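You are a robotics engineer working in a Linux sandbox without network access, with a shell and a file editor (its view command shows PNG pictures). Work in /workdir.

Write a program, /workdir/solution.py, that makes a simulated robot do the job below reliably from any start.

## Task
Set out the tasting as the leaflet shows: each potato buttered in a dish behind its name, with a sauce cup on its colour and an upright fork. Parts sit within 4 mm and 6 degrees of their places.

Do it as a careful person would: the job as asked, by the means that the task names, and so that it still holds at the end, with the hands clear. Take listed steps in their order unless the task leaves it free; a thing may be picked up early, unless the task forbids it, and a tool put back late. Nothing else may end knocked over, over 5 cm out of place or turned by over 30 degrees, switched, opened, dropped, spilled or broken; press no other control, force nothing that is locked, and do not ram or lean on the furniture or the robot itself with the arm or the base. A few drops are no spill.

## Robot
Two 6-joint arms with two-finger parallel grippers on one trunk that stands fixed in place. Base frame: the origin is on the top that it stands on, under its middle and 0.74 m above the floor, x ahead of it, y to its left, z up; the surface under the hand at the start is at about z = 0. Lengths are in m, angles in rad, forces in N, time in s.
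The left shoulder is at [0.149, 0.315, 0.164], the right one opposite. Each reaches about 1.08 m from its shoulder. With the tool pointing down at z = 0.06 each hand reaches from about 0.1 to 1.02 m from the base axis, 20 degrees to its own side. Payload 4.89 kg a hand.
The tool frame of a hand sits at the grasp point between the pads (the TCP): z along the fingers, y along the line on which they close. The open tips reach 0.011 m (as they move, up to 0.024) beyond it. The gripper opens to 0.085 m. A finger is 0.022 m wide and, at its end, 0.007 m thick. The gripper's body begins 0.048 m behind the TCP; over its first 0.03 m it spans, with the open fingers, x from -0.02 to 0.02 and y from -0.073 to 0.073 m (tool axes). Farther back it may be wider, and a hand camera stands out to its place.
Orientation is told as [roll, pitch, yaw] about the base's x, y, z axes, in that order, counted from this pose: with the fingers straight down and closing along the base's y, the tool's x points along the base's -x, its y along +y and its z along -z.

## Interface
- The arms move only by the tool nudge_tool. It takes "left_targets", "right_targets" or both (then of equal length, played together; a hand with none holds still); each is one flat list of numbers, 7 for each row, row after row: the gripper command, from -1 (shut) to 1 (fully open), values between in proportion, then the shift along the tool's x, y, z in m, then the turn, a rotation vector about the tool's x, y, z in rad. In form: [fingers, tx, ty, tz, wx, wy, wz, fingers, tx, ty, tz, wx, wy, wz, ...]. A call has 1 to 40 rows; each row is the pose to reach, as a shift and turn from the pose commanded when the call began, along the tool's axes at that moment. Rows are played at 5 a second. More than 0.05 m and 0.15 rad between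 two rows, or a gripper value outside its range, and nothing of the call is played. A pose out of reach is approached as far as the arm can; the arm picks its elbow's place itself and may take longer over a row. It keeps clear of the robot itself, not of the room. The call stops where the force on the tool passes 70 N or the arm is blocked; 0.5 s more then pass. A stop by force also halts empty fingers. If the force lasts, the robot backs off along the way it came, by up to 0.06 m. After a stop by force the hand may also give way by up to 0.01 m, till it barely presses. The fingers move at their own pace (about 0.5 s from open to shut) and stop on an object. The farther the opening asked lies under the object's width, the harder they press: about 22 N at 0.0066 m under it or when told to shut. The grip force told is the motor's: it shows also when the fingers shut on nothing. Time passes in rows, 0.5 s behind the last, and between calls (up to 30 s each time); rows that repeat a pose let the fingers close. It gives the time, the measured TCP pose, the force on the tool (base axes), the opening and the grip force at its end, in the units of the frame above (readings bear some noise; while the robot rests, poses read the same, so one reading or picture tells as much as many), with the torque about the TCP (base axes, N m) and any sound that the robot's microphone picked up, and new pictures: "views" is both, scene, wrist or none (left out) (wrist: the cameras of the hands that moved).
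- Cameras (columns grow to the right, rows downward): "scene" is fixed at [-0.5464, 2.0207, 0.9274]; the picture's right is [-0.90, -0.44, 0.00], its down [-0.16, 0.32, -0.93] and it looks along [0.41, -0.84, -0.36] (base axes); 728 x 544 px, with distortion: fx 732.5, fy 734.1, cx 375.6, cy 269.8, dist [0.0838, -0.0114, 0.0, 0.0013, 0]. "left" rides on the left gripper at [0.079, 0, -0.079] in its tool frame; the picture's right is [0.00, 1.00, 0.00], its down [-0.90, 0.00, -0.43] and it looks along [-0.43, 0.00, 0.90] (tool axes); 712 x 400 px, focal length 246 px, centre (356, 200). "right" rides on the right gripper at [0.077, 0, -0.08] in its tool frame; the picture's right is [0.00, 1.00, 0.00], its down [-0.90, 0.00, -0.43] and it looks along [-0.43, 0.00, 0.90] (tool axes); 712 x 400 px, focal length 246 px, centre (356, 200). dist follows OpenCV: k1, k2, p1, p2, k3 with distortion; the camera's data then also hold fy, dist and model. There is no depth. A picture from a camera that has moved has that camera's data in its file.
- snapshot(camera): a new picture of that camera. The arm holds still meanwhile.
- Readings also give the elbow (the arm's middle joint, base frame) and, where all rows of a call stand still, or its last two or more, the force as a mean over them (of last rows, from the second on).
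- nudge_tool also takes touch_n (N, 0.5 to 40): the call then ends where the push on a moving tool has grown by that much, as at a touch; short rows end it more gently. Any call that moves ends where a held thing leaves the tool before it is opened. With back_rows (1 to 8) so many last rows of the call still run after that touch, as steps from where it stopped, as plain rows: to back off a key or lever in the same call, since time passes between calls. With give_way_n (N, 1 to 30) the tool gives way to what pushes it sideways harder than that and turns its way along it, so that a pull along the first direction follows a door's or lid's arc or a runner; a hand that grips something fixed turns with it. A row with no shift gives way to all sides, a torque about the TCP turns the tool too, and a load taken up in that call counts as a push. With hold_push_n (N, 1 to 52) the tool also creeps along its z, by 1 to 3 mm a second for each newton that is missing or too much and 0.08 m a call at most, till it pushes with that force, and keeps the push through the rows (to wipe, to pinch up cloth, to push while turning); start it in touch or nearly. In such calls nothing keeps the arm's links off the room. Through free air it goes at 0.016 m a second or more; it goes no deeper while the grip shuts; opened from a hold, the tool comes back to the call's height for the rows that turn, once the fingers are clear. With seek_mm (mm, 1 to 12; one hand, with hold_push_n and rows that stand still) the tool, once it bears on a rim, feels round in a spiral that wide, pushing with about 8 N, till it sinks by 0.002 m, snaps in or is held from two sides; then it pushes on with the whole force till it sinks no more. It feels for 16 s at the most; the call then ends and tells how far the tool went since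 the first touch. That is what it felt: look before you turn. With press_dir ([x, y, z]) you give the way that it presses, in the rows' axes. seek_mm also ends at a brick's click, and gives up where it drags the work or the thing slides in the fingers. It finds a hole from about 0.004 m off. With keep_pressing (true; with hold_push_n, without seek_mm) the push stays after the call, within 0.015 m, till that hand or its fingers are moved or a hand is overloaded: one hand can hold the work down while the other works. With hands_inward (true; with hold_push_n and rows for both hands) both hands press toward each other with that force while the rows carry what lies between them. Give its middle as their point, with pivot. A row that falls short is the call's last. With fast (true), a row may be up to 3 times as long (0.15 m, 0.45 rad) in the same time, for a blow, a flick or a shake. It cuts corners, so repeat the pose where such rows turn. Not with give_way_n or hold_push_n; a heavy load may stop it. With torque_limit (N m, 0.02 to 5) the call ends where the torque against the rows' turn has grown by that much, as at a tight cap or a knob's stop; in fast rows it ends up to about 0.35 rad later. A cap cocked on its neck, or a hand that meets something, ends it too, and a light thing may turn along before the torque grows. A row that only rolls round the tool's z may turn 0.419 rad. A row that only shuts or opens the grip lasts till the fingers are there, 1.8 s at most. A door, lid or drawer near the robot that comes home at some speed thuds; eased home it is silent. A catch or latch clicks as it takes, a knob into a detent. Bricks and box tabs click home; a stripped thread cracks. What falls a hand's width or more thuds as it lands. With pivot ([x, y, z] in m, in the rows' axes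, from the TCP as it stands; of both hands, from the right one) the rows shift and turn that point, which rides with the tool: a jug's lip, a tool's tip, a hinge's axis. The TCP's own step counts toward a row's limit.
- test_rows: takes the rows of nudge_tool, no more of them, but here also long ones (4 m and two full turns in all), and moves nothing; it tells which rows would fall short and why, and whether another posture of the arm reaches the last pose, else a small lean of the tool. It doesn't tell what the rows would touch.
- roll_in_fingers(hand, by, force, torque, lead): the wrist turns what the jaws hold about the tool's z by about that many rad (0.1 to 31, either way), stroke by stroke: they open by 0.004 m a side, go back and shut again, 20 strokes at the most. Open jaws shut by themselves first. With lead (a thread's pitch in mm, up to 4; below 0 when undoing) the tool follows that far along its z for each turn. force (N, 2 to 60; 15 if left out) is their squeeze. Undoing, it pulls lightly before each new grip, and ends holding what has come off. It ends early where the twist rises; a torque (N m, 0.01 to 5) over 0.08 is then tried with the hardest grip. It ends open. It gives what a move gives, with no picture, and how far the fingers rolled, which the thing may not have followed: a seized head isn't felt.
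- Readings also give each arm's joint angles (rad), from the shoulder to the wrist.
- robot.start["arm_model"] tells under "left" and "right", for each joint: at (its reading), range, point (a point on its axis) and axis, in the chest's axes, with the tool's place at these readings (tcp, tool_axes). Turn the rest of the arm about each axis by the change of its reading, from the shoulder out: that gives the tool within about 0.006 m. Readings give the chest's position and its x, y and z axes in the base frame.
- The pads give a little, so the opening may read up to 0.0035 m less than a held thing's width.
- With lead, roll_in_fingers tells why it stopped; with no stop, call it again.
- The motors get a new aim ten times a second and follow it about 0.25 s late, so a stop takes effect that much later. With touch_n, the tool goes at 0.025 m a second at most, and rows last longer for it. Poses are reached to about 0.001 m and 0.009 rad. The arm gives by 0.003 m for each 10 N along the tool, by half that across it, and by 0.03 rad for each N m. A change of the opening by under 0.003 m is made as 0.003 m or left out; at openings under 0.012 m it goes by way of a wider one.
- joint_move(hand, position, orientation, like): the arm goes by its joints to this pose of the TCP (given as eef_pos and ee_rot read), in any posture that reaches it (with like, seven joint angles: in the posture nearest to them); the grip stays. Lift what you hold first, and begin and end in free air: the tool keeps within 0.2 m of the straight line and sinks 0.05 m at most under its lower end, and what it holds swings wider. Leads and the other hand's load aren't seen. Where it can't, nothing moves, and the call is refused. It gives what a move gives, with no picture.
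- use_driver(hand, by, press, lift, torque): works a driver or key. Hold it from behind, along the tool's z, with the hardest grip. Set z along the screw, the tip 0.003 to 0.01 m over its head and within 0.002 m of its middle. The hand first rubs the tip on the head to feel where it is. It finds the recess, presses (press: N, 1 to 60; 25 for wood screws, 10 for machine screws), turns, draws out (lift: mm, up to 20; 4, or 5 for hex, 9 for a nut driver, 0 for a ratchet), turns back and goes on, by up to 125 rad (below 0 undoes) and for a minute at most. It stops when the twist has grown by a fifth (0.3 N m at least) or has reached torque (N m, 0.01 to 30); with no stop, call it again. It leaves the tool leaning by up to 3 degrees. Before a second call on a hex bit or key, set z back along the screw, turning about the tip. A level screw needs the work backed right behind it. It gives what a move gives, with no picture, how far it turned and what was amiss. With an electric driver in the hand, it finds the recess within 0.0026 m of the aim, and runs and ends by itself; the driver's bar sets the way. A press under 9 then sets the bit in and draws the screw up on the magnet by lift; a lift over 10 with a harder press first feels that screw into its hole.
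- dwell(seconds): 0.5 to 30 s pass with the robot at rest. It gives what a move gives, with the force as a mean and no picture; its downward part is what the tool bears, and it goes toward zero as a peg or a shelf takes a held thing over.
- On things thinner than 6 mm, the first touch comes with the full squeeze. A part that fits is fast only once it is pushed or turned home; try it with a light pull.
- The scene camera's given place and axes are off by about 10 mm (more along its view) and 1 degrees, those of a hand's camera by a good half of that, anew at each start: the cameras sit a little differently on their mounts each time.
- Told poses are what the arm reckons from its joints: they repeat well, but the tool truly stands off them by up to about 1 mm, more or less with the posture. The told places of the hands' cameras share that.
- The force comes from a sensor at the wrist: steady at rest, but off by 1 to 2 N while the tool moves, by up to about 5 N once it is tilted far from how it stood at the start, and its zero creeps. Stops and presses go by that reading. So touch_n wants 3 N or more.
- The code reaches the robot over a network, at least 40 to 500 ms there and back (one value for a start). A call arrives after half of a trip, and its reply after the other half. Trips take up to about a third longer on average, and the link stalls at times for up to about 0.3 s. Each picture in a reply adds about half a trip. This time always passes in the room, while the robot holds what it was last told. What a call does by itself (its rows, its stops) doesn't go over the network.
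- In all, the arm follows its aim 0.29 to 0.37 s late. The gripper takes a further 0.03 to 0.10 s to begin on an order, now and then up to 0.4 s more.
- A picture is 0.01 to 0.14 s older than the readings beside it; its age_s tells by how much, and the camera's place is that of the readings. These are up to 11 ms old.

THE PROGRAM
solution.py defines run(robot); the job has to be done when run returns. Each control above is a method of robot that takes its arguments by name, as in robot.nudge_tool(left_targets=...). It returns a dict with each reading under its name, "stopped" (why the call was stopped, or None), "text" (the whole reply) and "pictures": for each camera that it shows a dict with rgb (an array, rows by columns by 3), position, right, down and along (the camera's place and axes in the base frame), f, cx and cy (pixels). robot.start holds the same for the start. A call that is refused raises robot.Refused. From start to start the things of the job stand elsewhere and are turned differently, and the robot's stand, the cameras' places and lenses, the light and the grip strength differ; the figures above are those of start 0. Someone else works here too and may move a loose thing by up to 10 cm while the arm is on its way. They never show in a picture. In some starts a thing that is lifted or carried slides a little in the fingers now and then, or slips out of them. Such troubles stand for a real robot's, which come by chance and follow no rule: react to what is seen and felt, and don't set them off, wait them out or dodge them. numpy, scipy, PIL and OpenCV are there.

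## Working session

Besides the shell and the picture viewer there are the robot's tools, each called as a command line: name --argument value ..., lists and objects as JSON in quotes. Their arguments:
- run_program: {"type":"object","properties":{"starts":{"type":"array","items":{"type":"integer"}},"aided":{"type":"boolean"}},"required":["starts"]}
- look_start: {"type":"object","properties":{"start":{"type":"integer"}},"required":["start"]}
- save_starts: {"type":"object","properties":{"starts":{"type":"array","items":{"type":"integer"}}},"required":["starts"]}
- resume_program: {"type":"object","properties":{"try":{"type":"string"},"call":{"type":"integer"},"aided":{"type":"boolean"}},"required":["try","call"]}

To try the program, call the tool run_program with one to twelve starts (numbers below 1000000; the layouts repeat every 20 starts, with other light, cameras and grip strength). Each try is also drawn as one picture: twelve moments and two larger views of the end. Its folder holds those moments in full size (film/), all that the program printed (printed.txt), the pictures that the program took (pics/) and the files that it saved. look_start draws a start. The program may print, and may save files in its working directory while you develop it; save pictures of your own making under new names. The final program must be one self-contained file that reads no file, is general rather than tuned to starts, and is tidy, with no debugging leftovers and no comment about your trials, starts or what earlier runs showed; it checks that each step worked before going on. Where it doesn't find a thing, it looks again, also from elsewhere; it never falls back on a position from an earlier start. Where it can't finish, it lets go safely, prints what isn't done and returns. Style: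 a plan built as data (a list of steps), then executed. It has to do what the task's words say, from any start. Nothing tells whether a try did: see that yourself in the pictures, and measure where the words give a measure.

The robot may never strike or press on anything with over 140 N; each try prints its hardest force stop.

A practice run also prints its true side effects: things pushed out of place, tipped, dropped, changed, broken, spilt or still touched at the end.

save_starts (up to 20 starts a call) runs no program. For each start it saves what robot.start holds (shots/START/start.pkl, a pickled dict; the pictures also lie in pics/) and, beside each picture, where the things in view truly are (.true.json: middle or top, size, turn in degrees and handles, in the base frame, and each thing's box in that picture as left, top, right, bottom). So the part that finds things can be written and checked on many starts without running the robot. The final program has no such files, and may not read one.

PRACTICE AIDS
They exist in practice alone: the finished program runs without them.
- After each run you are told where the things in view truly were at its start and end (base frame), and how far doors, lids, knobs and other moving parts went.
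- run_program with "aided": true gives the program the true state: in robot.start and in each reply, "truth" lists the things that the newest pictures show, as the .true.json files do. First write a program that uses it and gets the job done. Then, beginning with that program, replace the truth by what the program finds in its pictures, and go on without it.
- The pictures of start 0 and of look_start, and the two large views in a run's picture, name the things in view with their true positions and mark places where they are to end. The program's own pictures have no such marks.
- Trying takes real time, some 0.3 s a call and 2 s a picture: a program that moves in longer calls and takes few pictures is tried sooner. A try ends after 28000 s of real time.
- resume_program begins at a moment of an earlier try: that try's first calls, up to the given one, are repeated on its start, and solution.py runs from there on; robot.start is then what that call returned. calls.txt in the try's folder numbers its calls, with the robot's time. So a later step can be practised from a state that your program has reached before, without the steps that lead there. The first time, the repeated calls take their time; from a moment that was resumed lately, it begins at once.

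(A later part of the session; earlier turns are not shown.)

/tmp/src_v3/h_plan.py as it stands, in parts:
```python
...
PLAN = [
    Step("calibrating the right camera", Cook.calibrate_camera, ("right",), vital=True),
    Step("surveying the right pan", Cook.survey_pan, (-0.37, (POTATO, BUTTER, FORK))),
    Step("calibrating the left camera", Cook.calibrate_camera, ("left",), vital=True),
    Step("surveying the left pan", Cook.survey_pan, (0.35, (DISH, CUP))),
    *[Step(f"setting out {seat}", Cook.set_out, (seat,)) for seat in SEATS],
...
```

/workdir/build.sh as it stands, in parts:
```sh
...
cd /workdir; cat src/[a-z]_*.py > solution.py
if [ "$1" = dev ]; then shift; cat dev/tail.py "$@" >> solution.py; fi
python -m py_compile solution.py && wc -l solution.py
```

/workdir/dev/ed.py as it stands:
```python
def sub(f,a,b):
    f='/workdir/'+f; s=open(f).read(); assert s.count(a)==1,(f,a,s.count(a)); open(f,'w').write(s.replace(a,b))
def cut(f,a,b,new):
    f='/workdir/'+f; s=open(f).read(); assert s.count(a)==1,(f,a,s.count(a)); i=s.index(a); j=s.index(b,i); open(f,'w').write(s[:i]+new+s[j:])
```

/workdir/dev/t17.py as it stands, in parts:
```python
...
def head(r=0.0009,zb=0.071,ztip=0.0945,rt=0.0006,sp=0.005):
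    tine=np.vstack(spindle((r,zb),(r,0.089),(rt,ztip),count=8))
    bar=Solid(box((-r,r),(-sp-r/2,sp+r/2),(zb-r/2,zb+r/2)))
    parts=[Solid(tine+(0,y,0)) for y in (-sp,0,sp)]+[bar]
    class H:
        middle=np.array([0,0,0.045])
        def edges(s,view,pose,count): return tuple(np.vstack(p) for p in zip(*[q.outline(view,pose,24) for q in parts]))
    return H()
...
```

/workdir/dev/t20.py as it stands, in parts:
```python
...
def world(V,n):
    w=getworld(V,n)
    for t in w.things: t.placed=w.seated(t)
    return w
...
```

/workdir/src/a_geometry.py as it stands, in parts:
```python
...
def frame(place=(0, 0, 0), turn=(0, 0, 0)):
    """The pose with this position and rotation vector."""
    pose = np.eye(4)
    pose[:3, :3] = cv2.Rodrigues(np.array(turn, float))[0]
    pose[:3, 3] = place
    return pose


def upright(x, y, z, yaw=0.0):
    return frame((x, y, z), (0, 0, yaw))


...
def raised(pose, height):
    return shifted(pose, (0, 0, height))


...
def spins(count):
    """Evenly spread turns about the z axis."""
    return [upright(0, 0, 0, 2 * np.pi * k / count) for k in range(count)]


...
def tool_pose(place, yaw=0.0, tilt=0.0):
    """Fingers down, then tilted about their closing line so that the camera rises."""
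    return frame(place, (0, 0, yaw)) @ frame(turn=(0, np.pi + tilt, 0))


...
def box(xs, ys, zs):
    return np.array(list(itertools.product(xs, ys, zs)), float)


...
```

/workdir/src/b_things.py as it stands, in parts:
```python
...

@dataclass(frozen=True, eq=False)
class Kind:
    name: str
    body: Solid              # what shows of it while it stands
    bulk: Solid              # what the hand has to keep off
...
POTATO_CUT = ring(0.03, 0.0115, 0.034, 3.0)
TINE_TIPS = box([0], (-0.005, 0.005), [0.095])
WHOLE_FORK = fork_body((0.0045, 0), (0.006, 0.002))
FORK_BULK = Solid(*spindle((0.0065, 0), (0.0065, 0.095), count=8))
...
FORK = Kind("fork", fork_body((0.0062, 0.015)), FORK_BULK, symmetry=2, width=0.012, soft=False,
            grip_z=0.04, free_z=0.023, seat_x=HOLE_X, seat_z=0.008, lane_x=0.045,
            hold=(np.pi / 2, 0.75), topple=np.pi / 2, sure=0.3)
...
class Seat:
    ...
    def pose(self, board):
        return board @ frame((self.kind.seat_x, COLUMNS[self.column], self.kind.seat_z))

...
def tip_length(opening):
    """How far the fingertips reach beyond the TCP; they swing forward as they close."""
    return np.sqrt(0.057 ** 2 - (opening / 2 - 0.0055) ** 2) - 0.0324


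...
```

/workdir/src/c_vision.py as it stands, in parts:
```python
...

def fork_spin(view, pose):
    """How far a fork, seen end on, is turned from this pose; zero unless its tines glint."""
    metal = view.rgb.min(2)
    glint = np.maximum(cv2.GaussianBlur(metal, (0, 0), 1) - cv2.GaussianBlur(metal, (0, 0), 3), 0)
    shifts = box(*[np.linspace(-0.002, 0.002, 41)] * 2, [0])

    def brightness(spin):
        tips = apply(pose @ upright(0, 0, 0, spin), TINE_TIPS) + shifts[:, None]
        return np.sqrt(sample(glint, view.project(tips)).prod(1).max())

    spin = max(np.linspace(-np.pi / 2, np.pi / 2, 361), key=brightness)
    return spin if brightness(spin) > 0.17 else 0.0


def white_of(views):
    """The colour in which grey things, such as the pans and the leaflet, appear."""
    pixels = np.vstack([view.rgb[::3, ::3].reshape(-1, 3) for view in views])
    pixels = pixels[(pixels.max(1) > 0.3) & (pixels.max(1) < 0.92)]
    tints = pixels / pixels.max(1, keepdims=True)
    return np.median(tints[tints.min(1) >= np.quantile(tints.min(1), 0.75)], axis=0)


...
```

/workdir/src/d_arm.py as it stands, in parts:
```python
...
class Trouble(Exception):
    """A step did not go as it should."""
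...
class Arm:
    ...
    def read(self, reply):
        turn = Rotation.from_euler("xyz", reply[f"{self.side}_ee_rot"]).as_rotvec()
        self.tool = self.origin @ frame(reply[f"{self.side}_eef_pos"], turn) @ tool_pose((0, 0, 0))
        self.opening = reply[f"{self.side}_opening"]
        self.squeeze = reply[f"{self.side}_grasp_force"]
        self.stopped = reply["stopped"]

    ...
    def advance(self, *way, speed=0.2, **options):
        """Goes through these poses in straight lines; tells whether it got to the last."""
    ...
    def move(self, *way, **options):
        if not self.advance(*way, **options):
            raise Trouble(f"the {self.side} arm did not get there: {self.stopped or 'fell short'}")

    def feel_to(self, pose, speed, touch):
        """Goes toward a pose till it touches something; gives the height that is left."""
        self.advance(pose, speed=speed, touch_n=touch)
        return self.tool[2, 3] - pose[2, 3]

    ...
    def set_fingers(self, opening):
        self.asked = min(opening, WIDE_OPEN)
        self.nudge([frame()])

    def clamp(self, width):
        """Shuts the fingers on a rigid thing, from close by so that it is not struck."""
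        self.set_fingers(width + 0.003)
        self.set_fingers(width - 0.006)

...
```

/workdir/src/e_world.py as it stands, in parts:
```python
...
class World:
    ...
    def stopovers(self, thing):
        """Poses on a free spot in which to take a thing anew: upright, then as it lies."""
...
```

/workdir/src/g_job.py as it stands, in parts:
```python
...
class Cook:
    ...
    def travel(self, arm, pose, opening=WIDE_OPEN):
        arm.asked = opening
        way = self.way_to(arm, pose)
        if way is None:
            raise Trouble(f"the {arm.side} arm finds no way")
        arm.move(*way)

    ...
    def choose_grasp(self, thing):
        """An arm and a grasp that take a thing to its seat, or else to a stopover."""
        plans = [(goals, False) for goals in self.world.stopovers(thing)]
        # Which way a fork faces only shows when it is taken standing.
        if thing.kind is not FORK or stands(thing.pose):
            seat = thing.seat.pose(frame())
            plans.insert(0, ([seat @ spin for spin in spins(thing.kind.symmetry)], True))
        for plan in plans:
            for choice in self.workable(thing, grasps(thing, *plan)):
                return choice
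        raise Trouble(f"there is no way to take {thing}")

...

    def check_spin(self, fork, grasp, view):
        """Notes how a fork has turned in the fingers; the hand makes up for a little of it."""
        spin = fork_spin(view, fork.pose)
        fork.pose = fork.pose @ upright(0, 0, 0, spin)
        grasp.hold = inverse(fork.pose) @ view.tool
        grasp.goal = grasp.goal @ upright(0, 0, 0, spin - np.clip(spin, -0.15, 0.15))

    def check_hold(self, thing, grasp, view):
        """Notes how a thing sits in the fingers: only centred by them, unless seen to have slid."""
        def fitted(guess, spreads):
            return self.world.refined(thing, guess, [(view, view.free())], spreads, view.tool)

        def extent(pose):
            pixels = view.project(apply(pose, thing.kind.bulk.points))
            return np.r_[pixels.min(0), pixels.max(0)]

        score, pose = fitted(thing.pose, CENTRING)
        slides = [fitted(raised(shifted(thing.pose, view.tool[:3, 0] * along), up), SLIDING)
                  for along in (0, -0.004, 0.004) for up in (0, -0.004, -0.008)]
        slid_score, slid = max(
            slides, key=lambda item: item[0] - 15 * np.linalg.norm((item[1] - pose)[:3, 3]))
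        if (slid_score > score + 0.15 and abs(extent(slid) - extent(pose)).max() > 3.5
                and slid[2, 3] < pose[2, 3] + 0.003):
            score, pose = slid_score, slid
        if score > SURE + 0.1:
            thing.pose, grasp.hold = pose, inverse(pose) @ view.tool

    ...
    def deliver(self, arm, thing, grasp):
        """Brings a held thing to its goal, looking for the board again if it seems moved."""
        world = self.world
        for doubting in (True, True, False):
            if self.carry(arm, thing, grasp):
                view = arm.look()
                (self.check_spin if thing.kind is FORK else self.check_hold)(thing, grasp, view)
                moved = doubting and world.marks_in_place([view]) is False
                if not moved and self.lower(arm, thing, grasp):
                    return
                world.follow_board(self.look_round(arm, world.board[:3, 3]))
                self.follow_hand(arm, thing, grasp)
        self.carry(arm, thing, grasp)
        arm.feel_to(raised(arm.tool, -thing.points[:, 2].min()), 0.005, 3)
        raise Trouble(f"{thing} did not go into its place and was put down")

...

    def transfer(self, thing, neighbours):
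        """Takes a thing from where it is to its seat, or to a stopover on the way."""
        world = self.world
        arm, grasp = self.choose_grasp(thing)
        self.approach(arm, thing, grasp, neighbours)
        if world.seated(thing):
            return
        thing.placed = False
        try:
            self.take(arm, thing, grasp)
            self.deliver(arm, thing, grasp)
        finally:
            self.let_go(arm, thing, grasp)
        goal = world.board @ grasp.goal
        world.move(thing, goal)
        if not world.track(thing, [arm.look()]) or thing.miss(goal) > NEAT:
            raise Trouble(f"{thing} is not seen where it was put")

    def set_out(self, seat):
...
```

View /tmp/m.png

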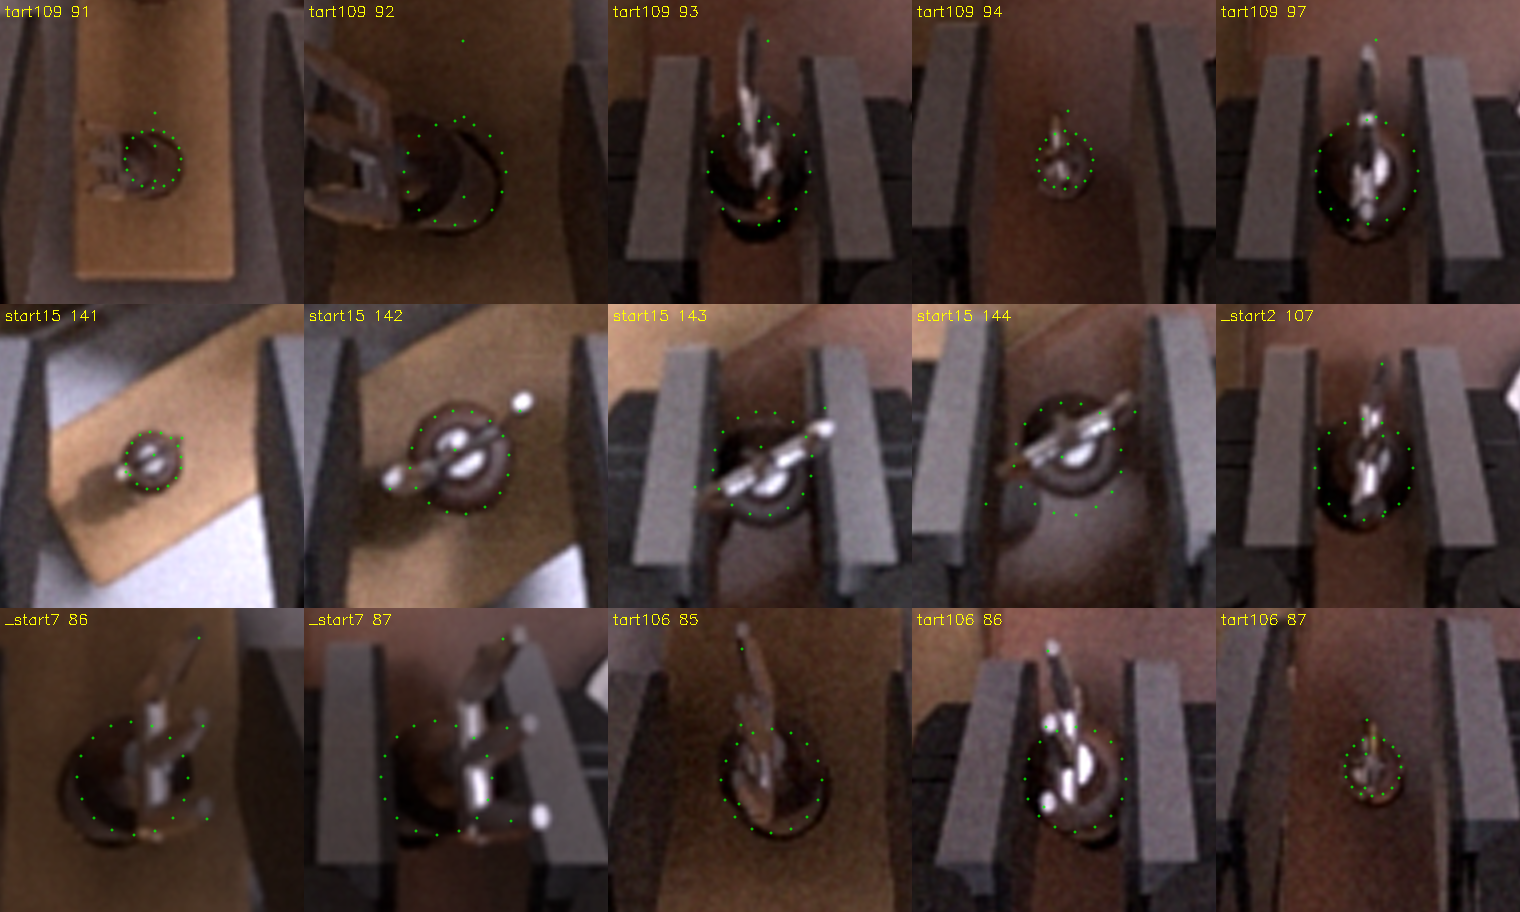

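```bash
cd /workdir && rm -rf /tmp/src_v4 && cp -r src /tmp/src_v4 && python - <<'E'
exec(open('dev/ed.py').read())
cut('src/c_vision.py','def fork_spin','def white_of','')
sub('src/b_things.py','TINE_TIPS = box([0], (-0.005, 0.005), [0.095])\n','')
cut('src/g_job.py','    def check_spin','    def check_hold','')
sub('src/g_job.py','''                (self.check_spin if thing.kind is FORK else self.check_hold)(thing, grasp, view)
''','''                if thing.kind is not FORK:
                    self.check_hold(thing, grasp, view)
''')
cut('src/g_job.py','        plans = [(goals, False)','        for plan in plans','''        seats = [thing.seat.pose(frame()) @ spin for spin in spins(thing.kind.symmetry)]
        plans = [(seats, True)] + [(goals, False) for goals in self.world.stopovers(thing)]
''')
sub('src/g_job.py','    def transfer(self','''    def square(self, arm, place):
        """Turns the fork in this place to face the names, by closing the pads on its flat head."""
        for askew in (0, -0.7, 0.7):
            hold = place @ upright(0, 0, 0, askew) @ HEAD_HOLD
            self.travel(arm, raised(hold, 0.04), HEAD_OPENING)
            if arm.feel_to(hold, 0.016, 4) < 0.004:
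                arm.clamp(HEAD_THICKNESS)
            flat = arm.opening < HEAD_THICKNESS + 0.001
            squared = flat and arm.advance(place @ HEAD_HOLD)
            arm.set_fingers(HEAD_OPENING)
            arm.move(raised(arm.tool, 0.04), speed=0.08)
            if squared:
                return
        raise Trouble("a fork could not be turned to face the names")

    def transfer(self''')
sub('src/g_job.py','''        world.move(thing, goal)
        if not world.track''','''        world.move(thing, goal)
        if thing.kind is FORK and grasp.final:
            self.square(arm, place=thing.seat.pose(world.board))
        if not world.track''')
sub('src/f_grasps.py','\n\n@dataclass\nclass Grasp','''# The fingertips on either side of a fork's tines.
HEAD_THICKNESS, HEAD_OPENING = 0.002, 0.02
HEAD_HOLD = tool_pose((0, 0, 0.079), np.pi / 2, 0.3) @ frame((0, 0, -tip_length(HEAD_THICKNESS)))


@dataclass
class Grasp''')
s=open('dev/tail.py').read(); s='\n'.join(l for l in s.split('\n') if 'check_spin' not in l); open('dev/tail.py','w').write(s)
open('dev/x5.py','w').write('''
# dev hook: forks only, put in askew
PLAN[:] = [s for s in PLAN if 'right camera' in s.title or 'right pan' in s.title or 'setting out the fork' in s.title or 'checking' in s.title]
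_lower = Cook.lower
def _askew(self, arm, thing, grasp):
    a = (0.0, 0.2, -0.5, 0.0)[thing.seat.column]
    grasp.goal = grasp.goal @ upright(0, 0, 0, a)
    return _lower(self, arm, thing, grasp)
Cook.lower = _askew
''')
E
./build.sh dev dev/x5.py
```

```text
1756 solution.py
```

run_program --starts '[109,18]' --aided true

```text
start 109: the program ran to its end; ended at 1424 s after 860 calls; force stops 0; side effects: none; picture: runs/026_start109/film.png
truly, at the start (base frame, m): tasting board middle [0.346, -0.024, 0.012], turned -87.0 degrees; oval dish middle [0.256, 0.279, 0.013], turned -94.0 degrees; baked russet potato middle [0.414, -0.311, 0.021], turned 4.0 degrees; butter cube middle [0.265, -0.474, 0.013], turned -87.0 degrees; orange sauce cup middle [0.306, 0.444, 0.021], turned -96.0 degrees; tasting fork middle [0.202, -0.305, 0.055], turned -90.0 degrees; oval dish middle [0.266, 0.368, 0.013], turned -99.0 degrees; baked red potato middle [0.302, -0.311, 0.021], turned -3.0 degrees; butter cube middle [0.321, -0.474, 0.013], turned -94.0 degrees; white sauce cup middle [0.449, 0.429, 0.021], turned -96.0 degrees; tasting fork middle [0.202, -0.349, 0.055], turned -90.0 degrees; oval dish middle [0.391, 0.264, 0.013], turned -97.0 degrees; baked gold potato middle [0.415, -0.392, 0.021], turned 2.0 degrees; butter cube middle [0.377, -0.473, 0.013], turned -89.0 degrees; green sauce cup middle [0.235, 0.452, 0.021], turned -96.0 degrees; tasting fork middle [0.202, -0.393, 0.055], turned -90.0 degrees
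truly, at the end (base frame, m): tasting board middle [0.346, -0.024, 0.012], turned -87.0 degrees; oval dish middle [0.256, 0.279, 0.013], turned -94.0 degrees; baked russet potato middle [0.414, -0.311, 0.021], turned 4.0 degrees; butter cube middle [0.265, -0.474, 0.013], turned -87.0 degrees; orange sauce cup middle [0.306, 0.444, 0.021], turned -96.0 degrees; tasting fork middle [0.448, -0.145, 0.055], turned -87.0 degrees; oval dish middle [0.266, 0.368, 0.013], turned -99.0 degrees; baked red potato middle [0.302, -0.311, 0.021], turned -3.0 degrees; butter cube middle [0.321, -0.474, 0.013], turned -94.0 degrees; white sauce cup middle [0.449, 0.429, 0.021], turned -96.0 degrees; tasting fork middle [0.445, -0.061, 0.055], turned -88.0 degrees; oval dish middle [0.391, 0.264, 0.013], turned -97.0 degrees; baked gold potato middle [0.415, -0.392, 0.021], turned 2.0 degrees; butter cube middle [0.377, -0.473, 0.013], turned -89.0 degrees; green sauce cup middle [0.235, 0.452, 0.021], turned -96.0 degrees; tasting fork middle [0.44, 0.022, 0.055], turned 93.0 degrees
setting out the fork at GOLD: the brown fork is not in its place yet
setting out the fork at GOLD: the brown fork is not in its place yet
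setting out the fork at GOLD: the brown fork is not in its place yet
setting out the fork at GOLD: the brown fork is not in its place yet
setting out the fork at GOLD: the brown fork is not in its place yet
setting out the fork at GOLD: the brown fork is not in its place yet
setting out the fork at RED: the brown fork is not in its place yet
setting out the fork at RED: the brown fork is not in its place yet
setting out the fork at RED: the brown fork is not in its place yet
setting out the fork at RED: the brown fork is not between the fingers
Not done: the dish at PURPLE; the dish at GOLD; the dish at RED; the dish at RUSSET; the potato at RUSSET; the potato at RED; the potato at GOLD; the potato at PURPLE; the butter cube at RUSSET; the butter cube at RED; the butter cube at GOLD; the butter cube at PURPLE; the sauce cup at PURPLE; the sauce cup at GOLD; the sauce cup at RED; the sauce cup at RUSSET; the fork at GOLD

start 18: the program ran to its end; ended at 1683 s after 940 calls; force stops 0; side effects: none; picture: runs/026_start18/film.png
truly, at the start (base frame, m): tasting board middle [0.324, 0.118, 0.012], turned -90.0 degrees; oval dish middle [0.266, 0.424, 0.013], turned -86.0 degrees; baked russet potato middle [0.433, -0.174, 0.021], turned 2.0 degrees; butter cube middle [0.277, -0.331, 0.013], turned -89.0 degrees; orange sauce cup middle [0.292, 0.595, 0.021], turned -88.0 degrees; tasting fork middle [0.221, -0.16, 0.055], turned -92.0 degrees; oval dish middle [0.263, 0.513, 0.013], turned -91.0 degrees; baked red potato middle [0.321, -0.17, 0.021], turned -5.0 degrees; butter cube middle [0.333, -0.333, 0.013], turned -96.0 degrees; white sauce cup middle [0.436, 0.6, 0.021], turned -88.0 degrees; tasting fork middle [0.219, -0.204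, 0.055], turned -92.0 degrees; oval dish middle [0.402, 0.428, 0.013], turned -89.0 degrees; baked gold potato middle [0.43, -0.256, 0.021], turned 0.0 degrees; butter cube middle [0.389, -0.335, 0.013], turned -91.0 degrees; green sauce cup middle [0.22, 0.592, 0.021], turned -88.0 degrees; tasting fork middle [0.218, -0.248, 0.055], turned -92.0 degrees
truly, at the end (base frame, m): tasting board middle [0.321, 0.117, 0.012], turned -90.0 degrees; oval dish middle [0.266, 0.424, 0.013], turned -86.0 degrees; baked russet potato middle [0.433, -0.174, 0.021], turned 2.0 degrees; butter cube middle [0.277, -0.331, 0.013], turned -89.0 degrees; orange sauce cup middle [0.292, 0.595, 0.021], turned -88.0 degrees; tasting fork middle [0.419, -0.007, 0.055], turned -89.0 degrees; oval dish middle [0.263, 0.513, 0.013], turned -91.0 degrees; baked red potato middle [0.321, -0.17, 0.021], turned -5.0 degrees; butter cube middle [0.333, -0.333, 0.013], turned -96.0 degrees; white sauce cup middle [0.436, 0.6, 0.021], turned -88.0 degrees; tasting fork middle [0.418, 0.076, 0.055], turned -89.0 degrees; oval dish middle [0.402, 0.428, 0.013], turned -89.0 degrees; baked gold potato middle [0.43, -0.256, 0.021], turned 0.0 degrees; butter cube middle [0.389, -0.335, 0.013], turned -91.0 degrees; green sauce cup middle [0.22, 0.592, 0.021], turned -88.0 degrees; tasting fork middle [0.418, 0.16, 0.055], turned -90.0 degrees
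setting out the fork at GOLD: the brown fork is not in its place yet
setting out the fork at GOLD: the brown fork is not in its place yet
setting out the fork at GOLD: the brown fork is not in its place yet
setting out the fork at GOLD: the brown fork is not in its place yet
setting out the fork at GOLD: the brown fork is not where it was
setting out the fork at RED: the brown fork is not in its place yet
setting out the fork at RED: the brown fork is not in its place yet
setting out the fork at RED: the brown fork is not in its place yet
setting out the fork at RED: the brown fork is not in its place yet
setting out the fork at RED: the brown fork is not in its place yet
setting out the fork at RED: the brown fork is not in its place yet
Not done: the dish at PURPLE; the dish at GOLD; the dish at RED; the dish at RUSSET; the potato at RUSSET; the potato at RED; the potato at GOLD; the potato at PURPLE; the butter cube at RUSSET; the butter cube at RED; the butter cube at GOLD; the butter cube at PURPLE; the sauce cup at PURPLE; the sauce cup at GOLD; the sauce cup at RED; the sauce cup at RUSSET; the fork at RED
```

```bash
cd /workdir; ls; ls runs | tail -8; wc -l src/*; cat build.sh; cat dev/tail.py
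```

```text
__pycache__
build.sh
dev
notes.txt
pics
runs
shots
solution.py
src
start0
025_start108
025_start109
025_start110
025_start111
025_start112
025_start113
026_start109
026_start18
  188 src/a_geometry.py
  210 src/b_things.py
  350 src/c_vision.py
  143 src/d_arm.py
  309 src/e_world.py
   69 src/f_grasps.py
  348 src/g_job.py
   51 src/h_plan.py
 1668 total
#!/bin/bash
# ./build.sh            -> clean program;  ./build.sh dev [extra files] -> with logging
cd /workdir; cat src/[a-z]_*.py > solution.py
if [ "$1" = dev ]; then shift; cat dev/tail.py "$@" >> solution.py; fi
python -m py_compile solution.py && wc -l solution.py


# ======================================================================= DEV ONLY
import pickle as _pk, time as _time, builtins as _bi, traceback as _tb
np.set_printoptions(precision=1, suppress=True, linewidth=200)
_out = open('out.txt', 'w'); _D = dict(views=[], truth={}, clock=0, calls=0, states=[])
def _say(*a): _bi.print(*a, file=_out, flush=True)
def print(*a): _bi.print(*a); _say('!!', *a)
def _p(P): return f"{P[:3,3]*1000} yaw {np.degrees(yaw_of(P)):.1f} lean {np.degrees(lean_of(P)):.1f}"
def _name(t): return {DISH:'oval dish',BUTTER:'butter cube',FORK:'tasting fork',POTATO:f'baked {t.colour} potato',CUP:f'{t.colour} sauce cup'}[t.kind]
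def _err(t):
    T = [x for x in _D.get('last') or [] if x['name'] == _name(t)]
    if not T or t.pose is None: return ''
    x = min(T, key=lambda x: np.linalg.norm(x['centre'] - t.middle))
    return f"| err {(t.middle - x['centre'])*1000} {(np.degrees(yaw_of(t.pose)) - x['yaw'] + 45) % 90 - 45:.1f} tilt {x['tilt']}"
class _Robot:
    def __init__(s, r): s.r = r; s.start = r.start; s.Refused = r.Refused
    def __getattr__(s, name):
        def call(**kw):
            o = getattr(s.r, name)(**kw); _D['calls'] += 1
            if o.get('truth'): _D['last'] = o['truth']
            if name == 'nudge_tool':
                side = 'left' if 'left_targets' in kw else 'right'; rows = kw[side + '_targets']
                extra = [l for l in o['text'].split('\n') if 'sound' in l.lower() or 'heard' in l.lower() or 'thud' in l.lower()]
                _say(f"   #{_D['calls']} t{o['clock']} {side[0]} n{len(rows)//7} {np.array(o[side+'_eef_pos'])*1000} {o[side+'_ee_rot']} ask {(rows[0]+1)*42.5:.1f} op {o[side+'_opening']*1000:.1f}/{o[side+'_grasp_force']} F{o[side+'_ft_force']}", (o['stopped'] or '')[:100], *extra)
            if name == 'test_rows' and 'fall' in o['text']: _say('   test', o['text'][:140])
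            return o
        return call
def _wrap(cls, name, after=None, before=None):
    f = getattr(cls, name)
    def g(s, *a, **k):
        b = before(s, *a, **k) if before else None
        t = _time.process_time(); r = f(s, *a, **k); _D['dt'] = _time.process_time() - t
        if after: after(r, b, s, *a, **k)
        return r
    setattr(cls, name, g)
def _state():
    w = _D['cook'].world
    return dict(board=w.board, things=[(t.pose, t.lost, t.seat and SEATS.index(t.seat)) for t in w.things], rack=w.fixtures.get(RACK), leaflet=w.fixtures.get(LEAFLET),
                cams={k: (a.camera.mount, a.camera.white) for k, a in _D['cook'].arms.items()})
def _look(v, b, arm):
    v.n = len(_D['views']); cv2.imwrite(f'v{v.n:03d}.png', (v.rgb[..., ::-1] * 255).round().astype(np.uint8))
    _D['views'].append(dict(side=arm.side, told=v.told, tool=v.tool, opening=v.opening, truth=_D.get('last'), call=_D['calls'], **_state()))
    _say(f'  view {v.n}')
_wrap(Arm, 'look', _look)
_wrap(World, 'refined', lambda r, b, *a, **k: _D.setdefault('scores', []).append(round(float(r[0]), 2)))
def _mis(w, thing):
    off = inverse(thing.seat.pose(w.board)) @ thing.pose
    spin = 0 if thing.kind.round else yaw_of(turned_near(off, 0, thing.kind.symmetry)); middle = thing.kind.body.middle
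    return np.linalg.norm(apply(off, middle) - middle), np.hypot(spin, lean_of(off))
World.misplacement = _mis
_wrap(World, 'check_lean', lambda r, old, w, t, v: t.pose is not old and _say(f"  LEAN {t} {_p(t.pose)}", _err(t)), lambda w, t, *a: t.pose)
_wrap(World, 'board_in_place', lambda r, b, *a: _say('  board in place', r))
def _b(s, thing, *a, **k): _D['scores'] = []; return thing.pose
def _track(r, old, w, thing, views, *a, **k):
    m = w.misplacement(thing) if thing.seat else (1, 0)
    _say(f"  track {thing} {'ok' if r else 'LOST'} {_D['scores']} moved {(thing.pose-old)[:3,3]*1000}", f"SEAT {m[0]*1000:.1f}mm {np.degrees(m[1]):.1f}deg" if m[0] < .02 else '', _err(thing))
_wrap(World, 'track', _track, _b)
_wrap(World, 'candidates', lambda r, b, w, thing, *a, **k: _say(f"  cand {thing} {_D['dt']:.1f}s", *dict.fromkeys(f"{s:.2f}@{p[0,3]*100:.0f},{p[1,3]*100:.0f}" for s, p in sorted(r, key=lambda i: -i[0]) if s > .35)))
_wrap(World, 'recognise', lambda r, b, w, *a, **k: [_say(f"  found {t} {_p(t.pose)}", _err(t)) for t in b if not t.lost], lambda w, *a, **k: [t for t in w.things if t.lost])
_wrap(World, 'move_board', lambda r, b, w, B: _say('  board', _p(B), [(x['centre'], x['yaw']) for x in _D.get('last') or [] if 'board' in x['name']]))
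_wrap(Cook, 'choose_grasp', lambda r, b, c, thing: _say(f"  grasp {r[0].side} cost {r[1].cost:.2f} tilt {slope_of(r[1].hold):.2f} side {np.degrees(np.arctan2(-r[1].hold[0,1], r[1].hold[1,1])):.0f} goal {_p(r[1].goal) if not r[1].final else round(np.degrees(yaw_of(r[1].goal)))} w {r[1].width:.4f} open {r[1].opening:.4f} {_D['dt']:.1f}s"))
def _hold(r, old, c, thing, grasp, view):
    _say(f"  hold unmoved {agreement(thing.kind.body, thing.colour, old, view, view.free()):.2f} {_D['scores']} slid {(inverse(old) @ thing.pose)[:3,3]*1000} {np.degrees(turn_of(inverse(old) @ thing.pose))}", _err(thing))
    w = c.world; free = view.free([t.points for t in w.others()])
    B = fit_board(w.board, [(view, free)], [0.001, 0.001, 0, 0, 0, 0.003], (4, 3, 2))
    _say(f"  boardfit n {len(board_marks(view, B, free)[0])} {board_agreement(view, B, free) or 0:.2f} {(thing.seat.pose(B) - thing.seat.pose(w.board))[:2,3]*1000}")
_wrap(Cook, 'check_hold', _hold, _b)
_wrap(Cook, '__init__', lambda r, b, c, *a: _D.update(cook=c))
_perform = perform
def perform(cook, step, *a):
    _say('==', step.title); return _perform(cook, step, *a)
_run = run
def run(robot):
    try: _run(_Robot(robot))
    except Exception: print(_tb.format_exc())
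    finally:
        _pk.dump(_D['views'], open('views.pkl', 'wb')); w = _D['cook'].world
        _say('FINAL', *[f"{t.kind.name[0]}{t.seat.column}:{w.misplacement(t)[0]*1000:.1f}/{np.degrees(w.misplacement(t)[1]):.1f}{'?' if t.lost else ''}" for t in w.things if t.seat and t.pose is not None])
```

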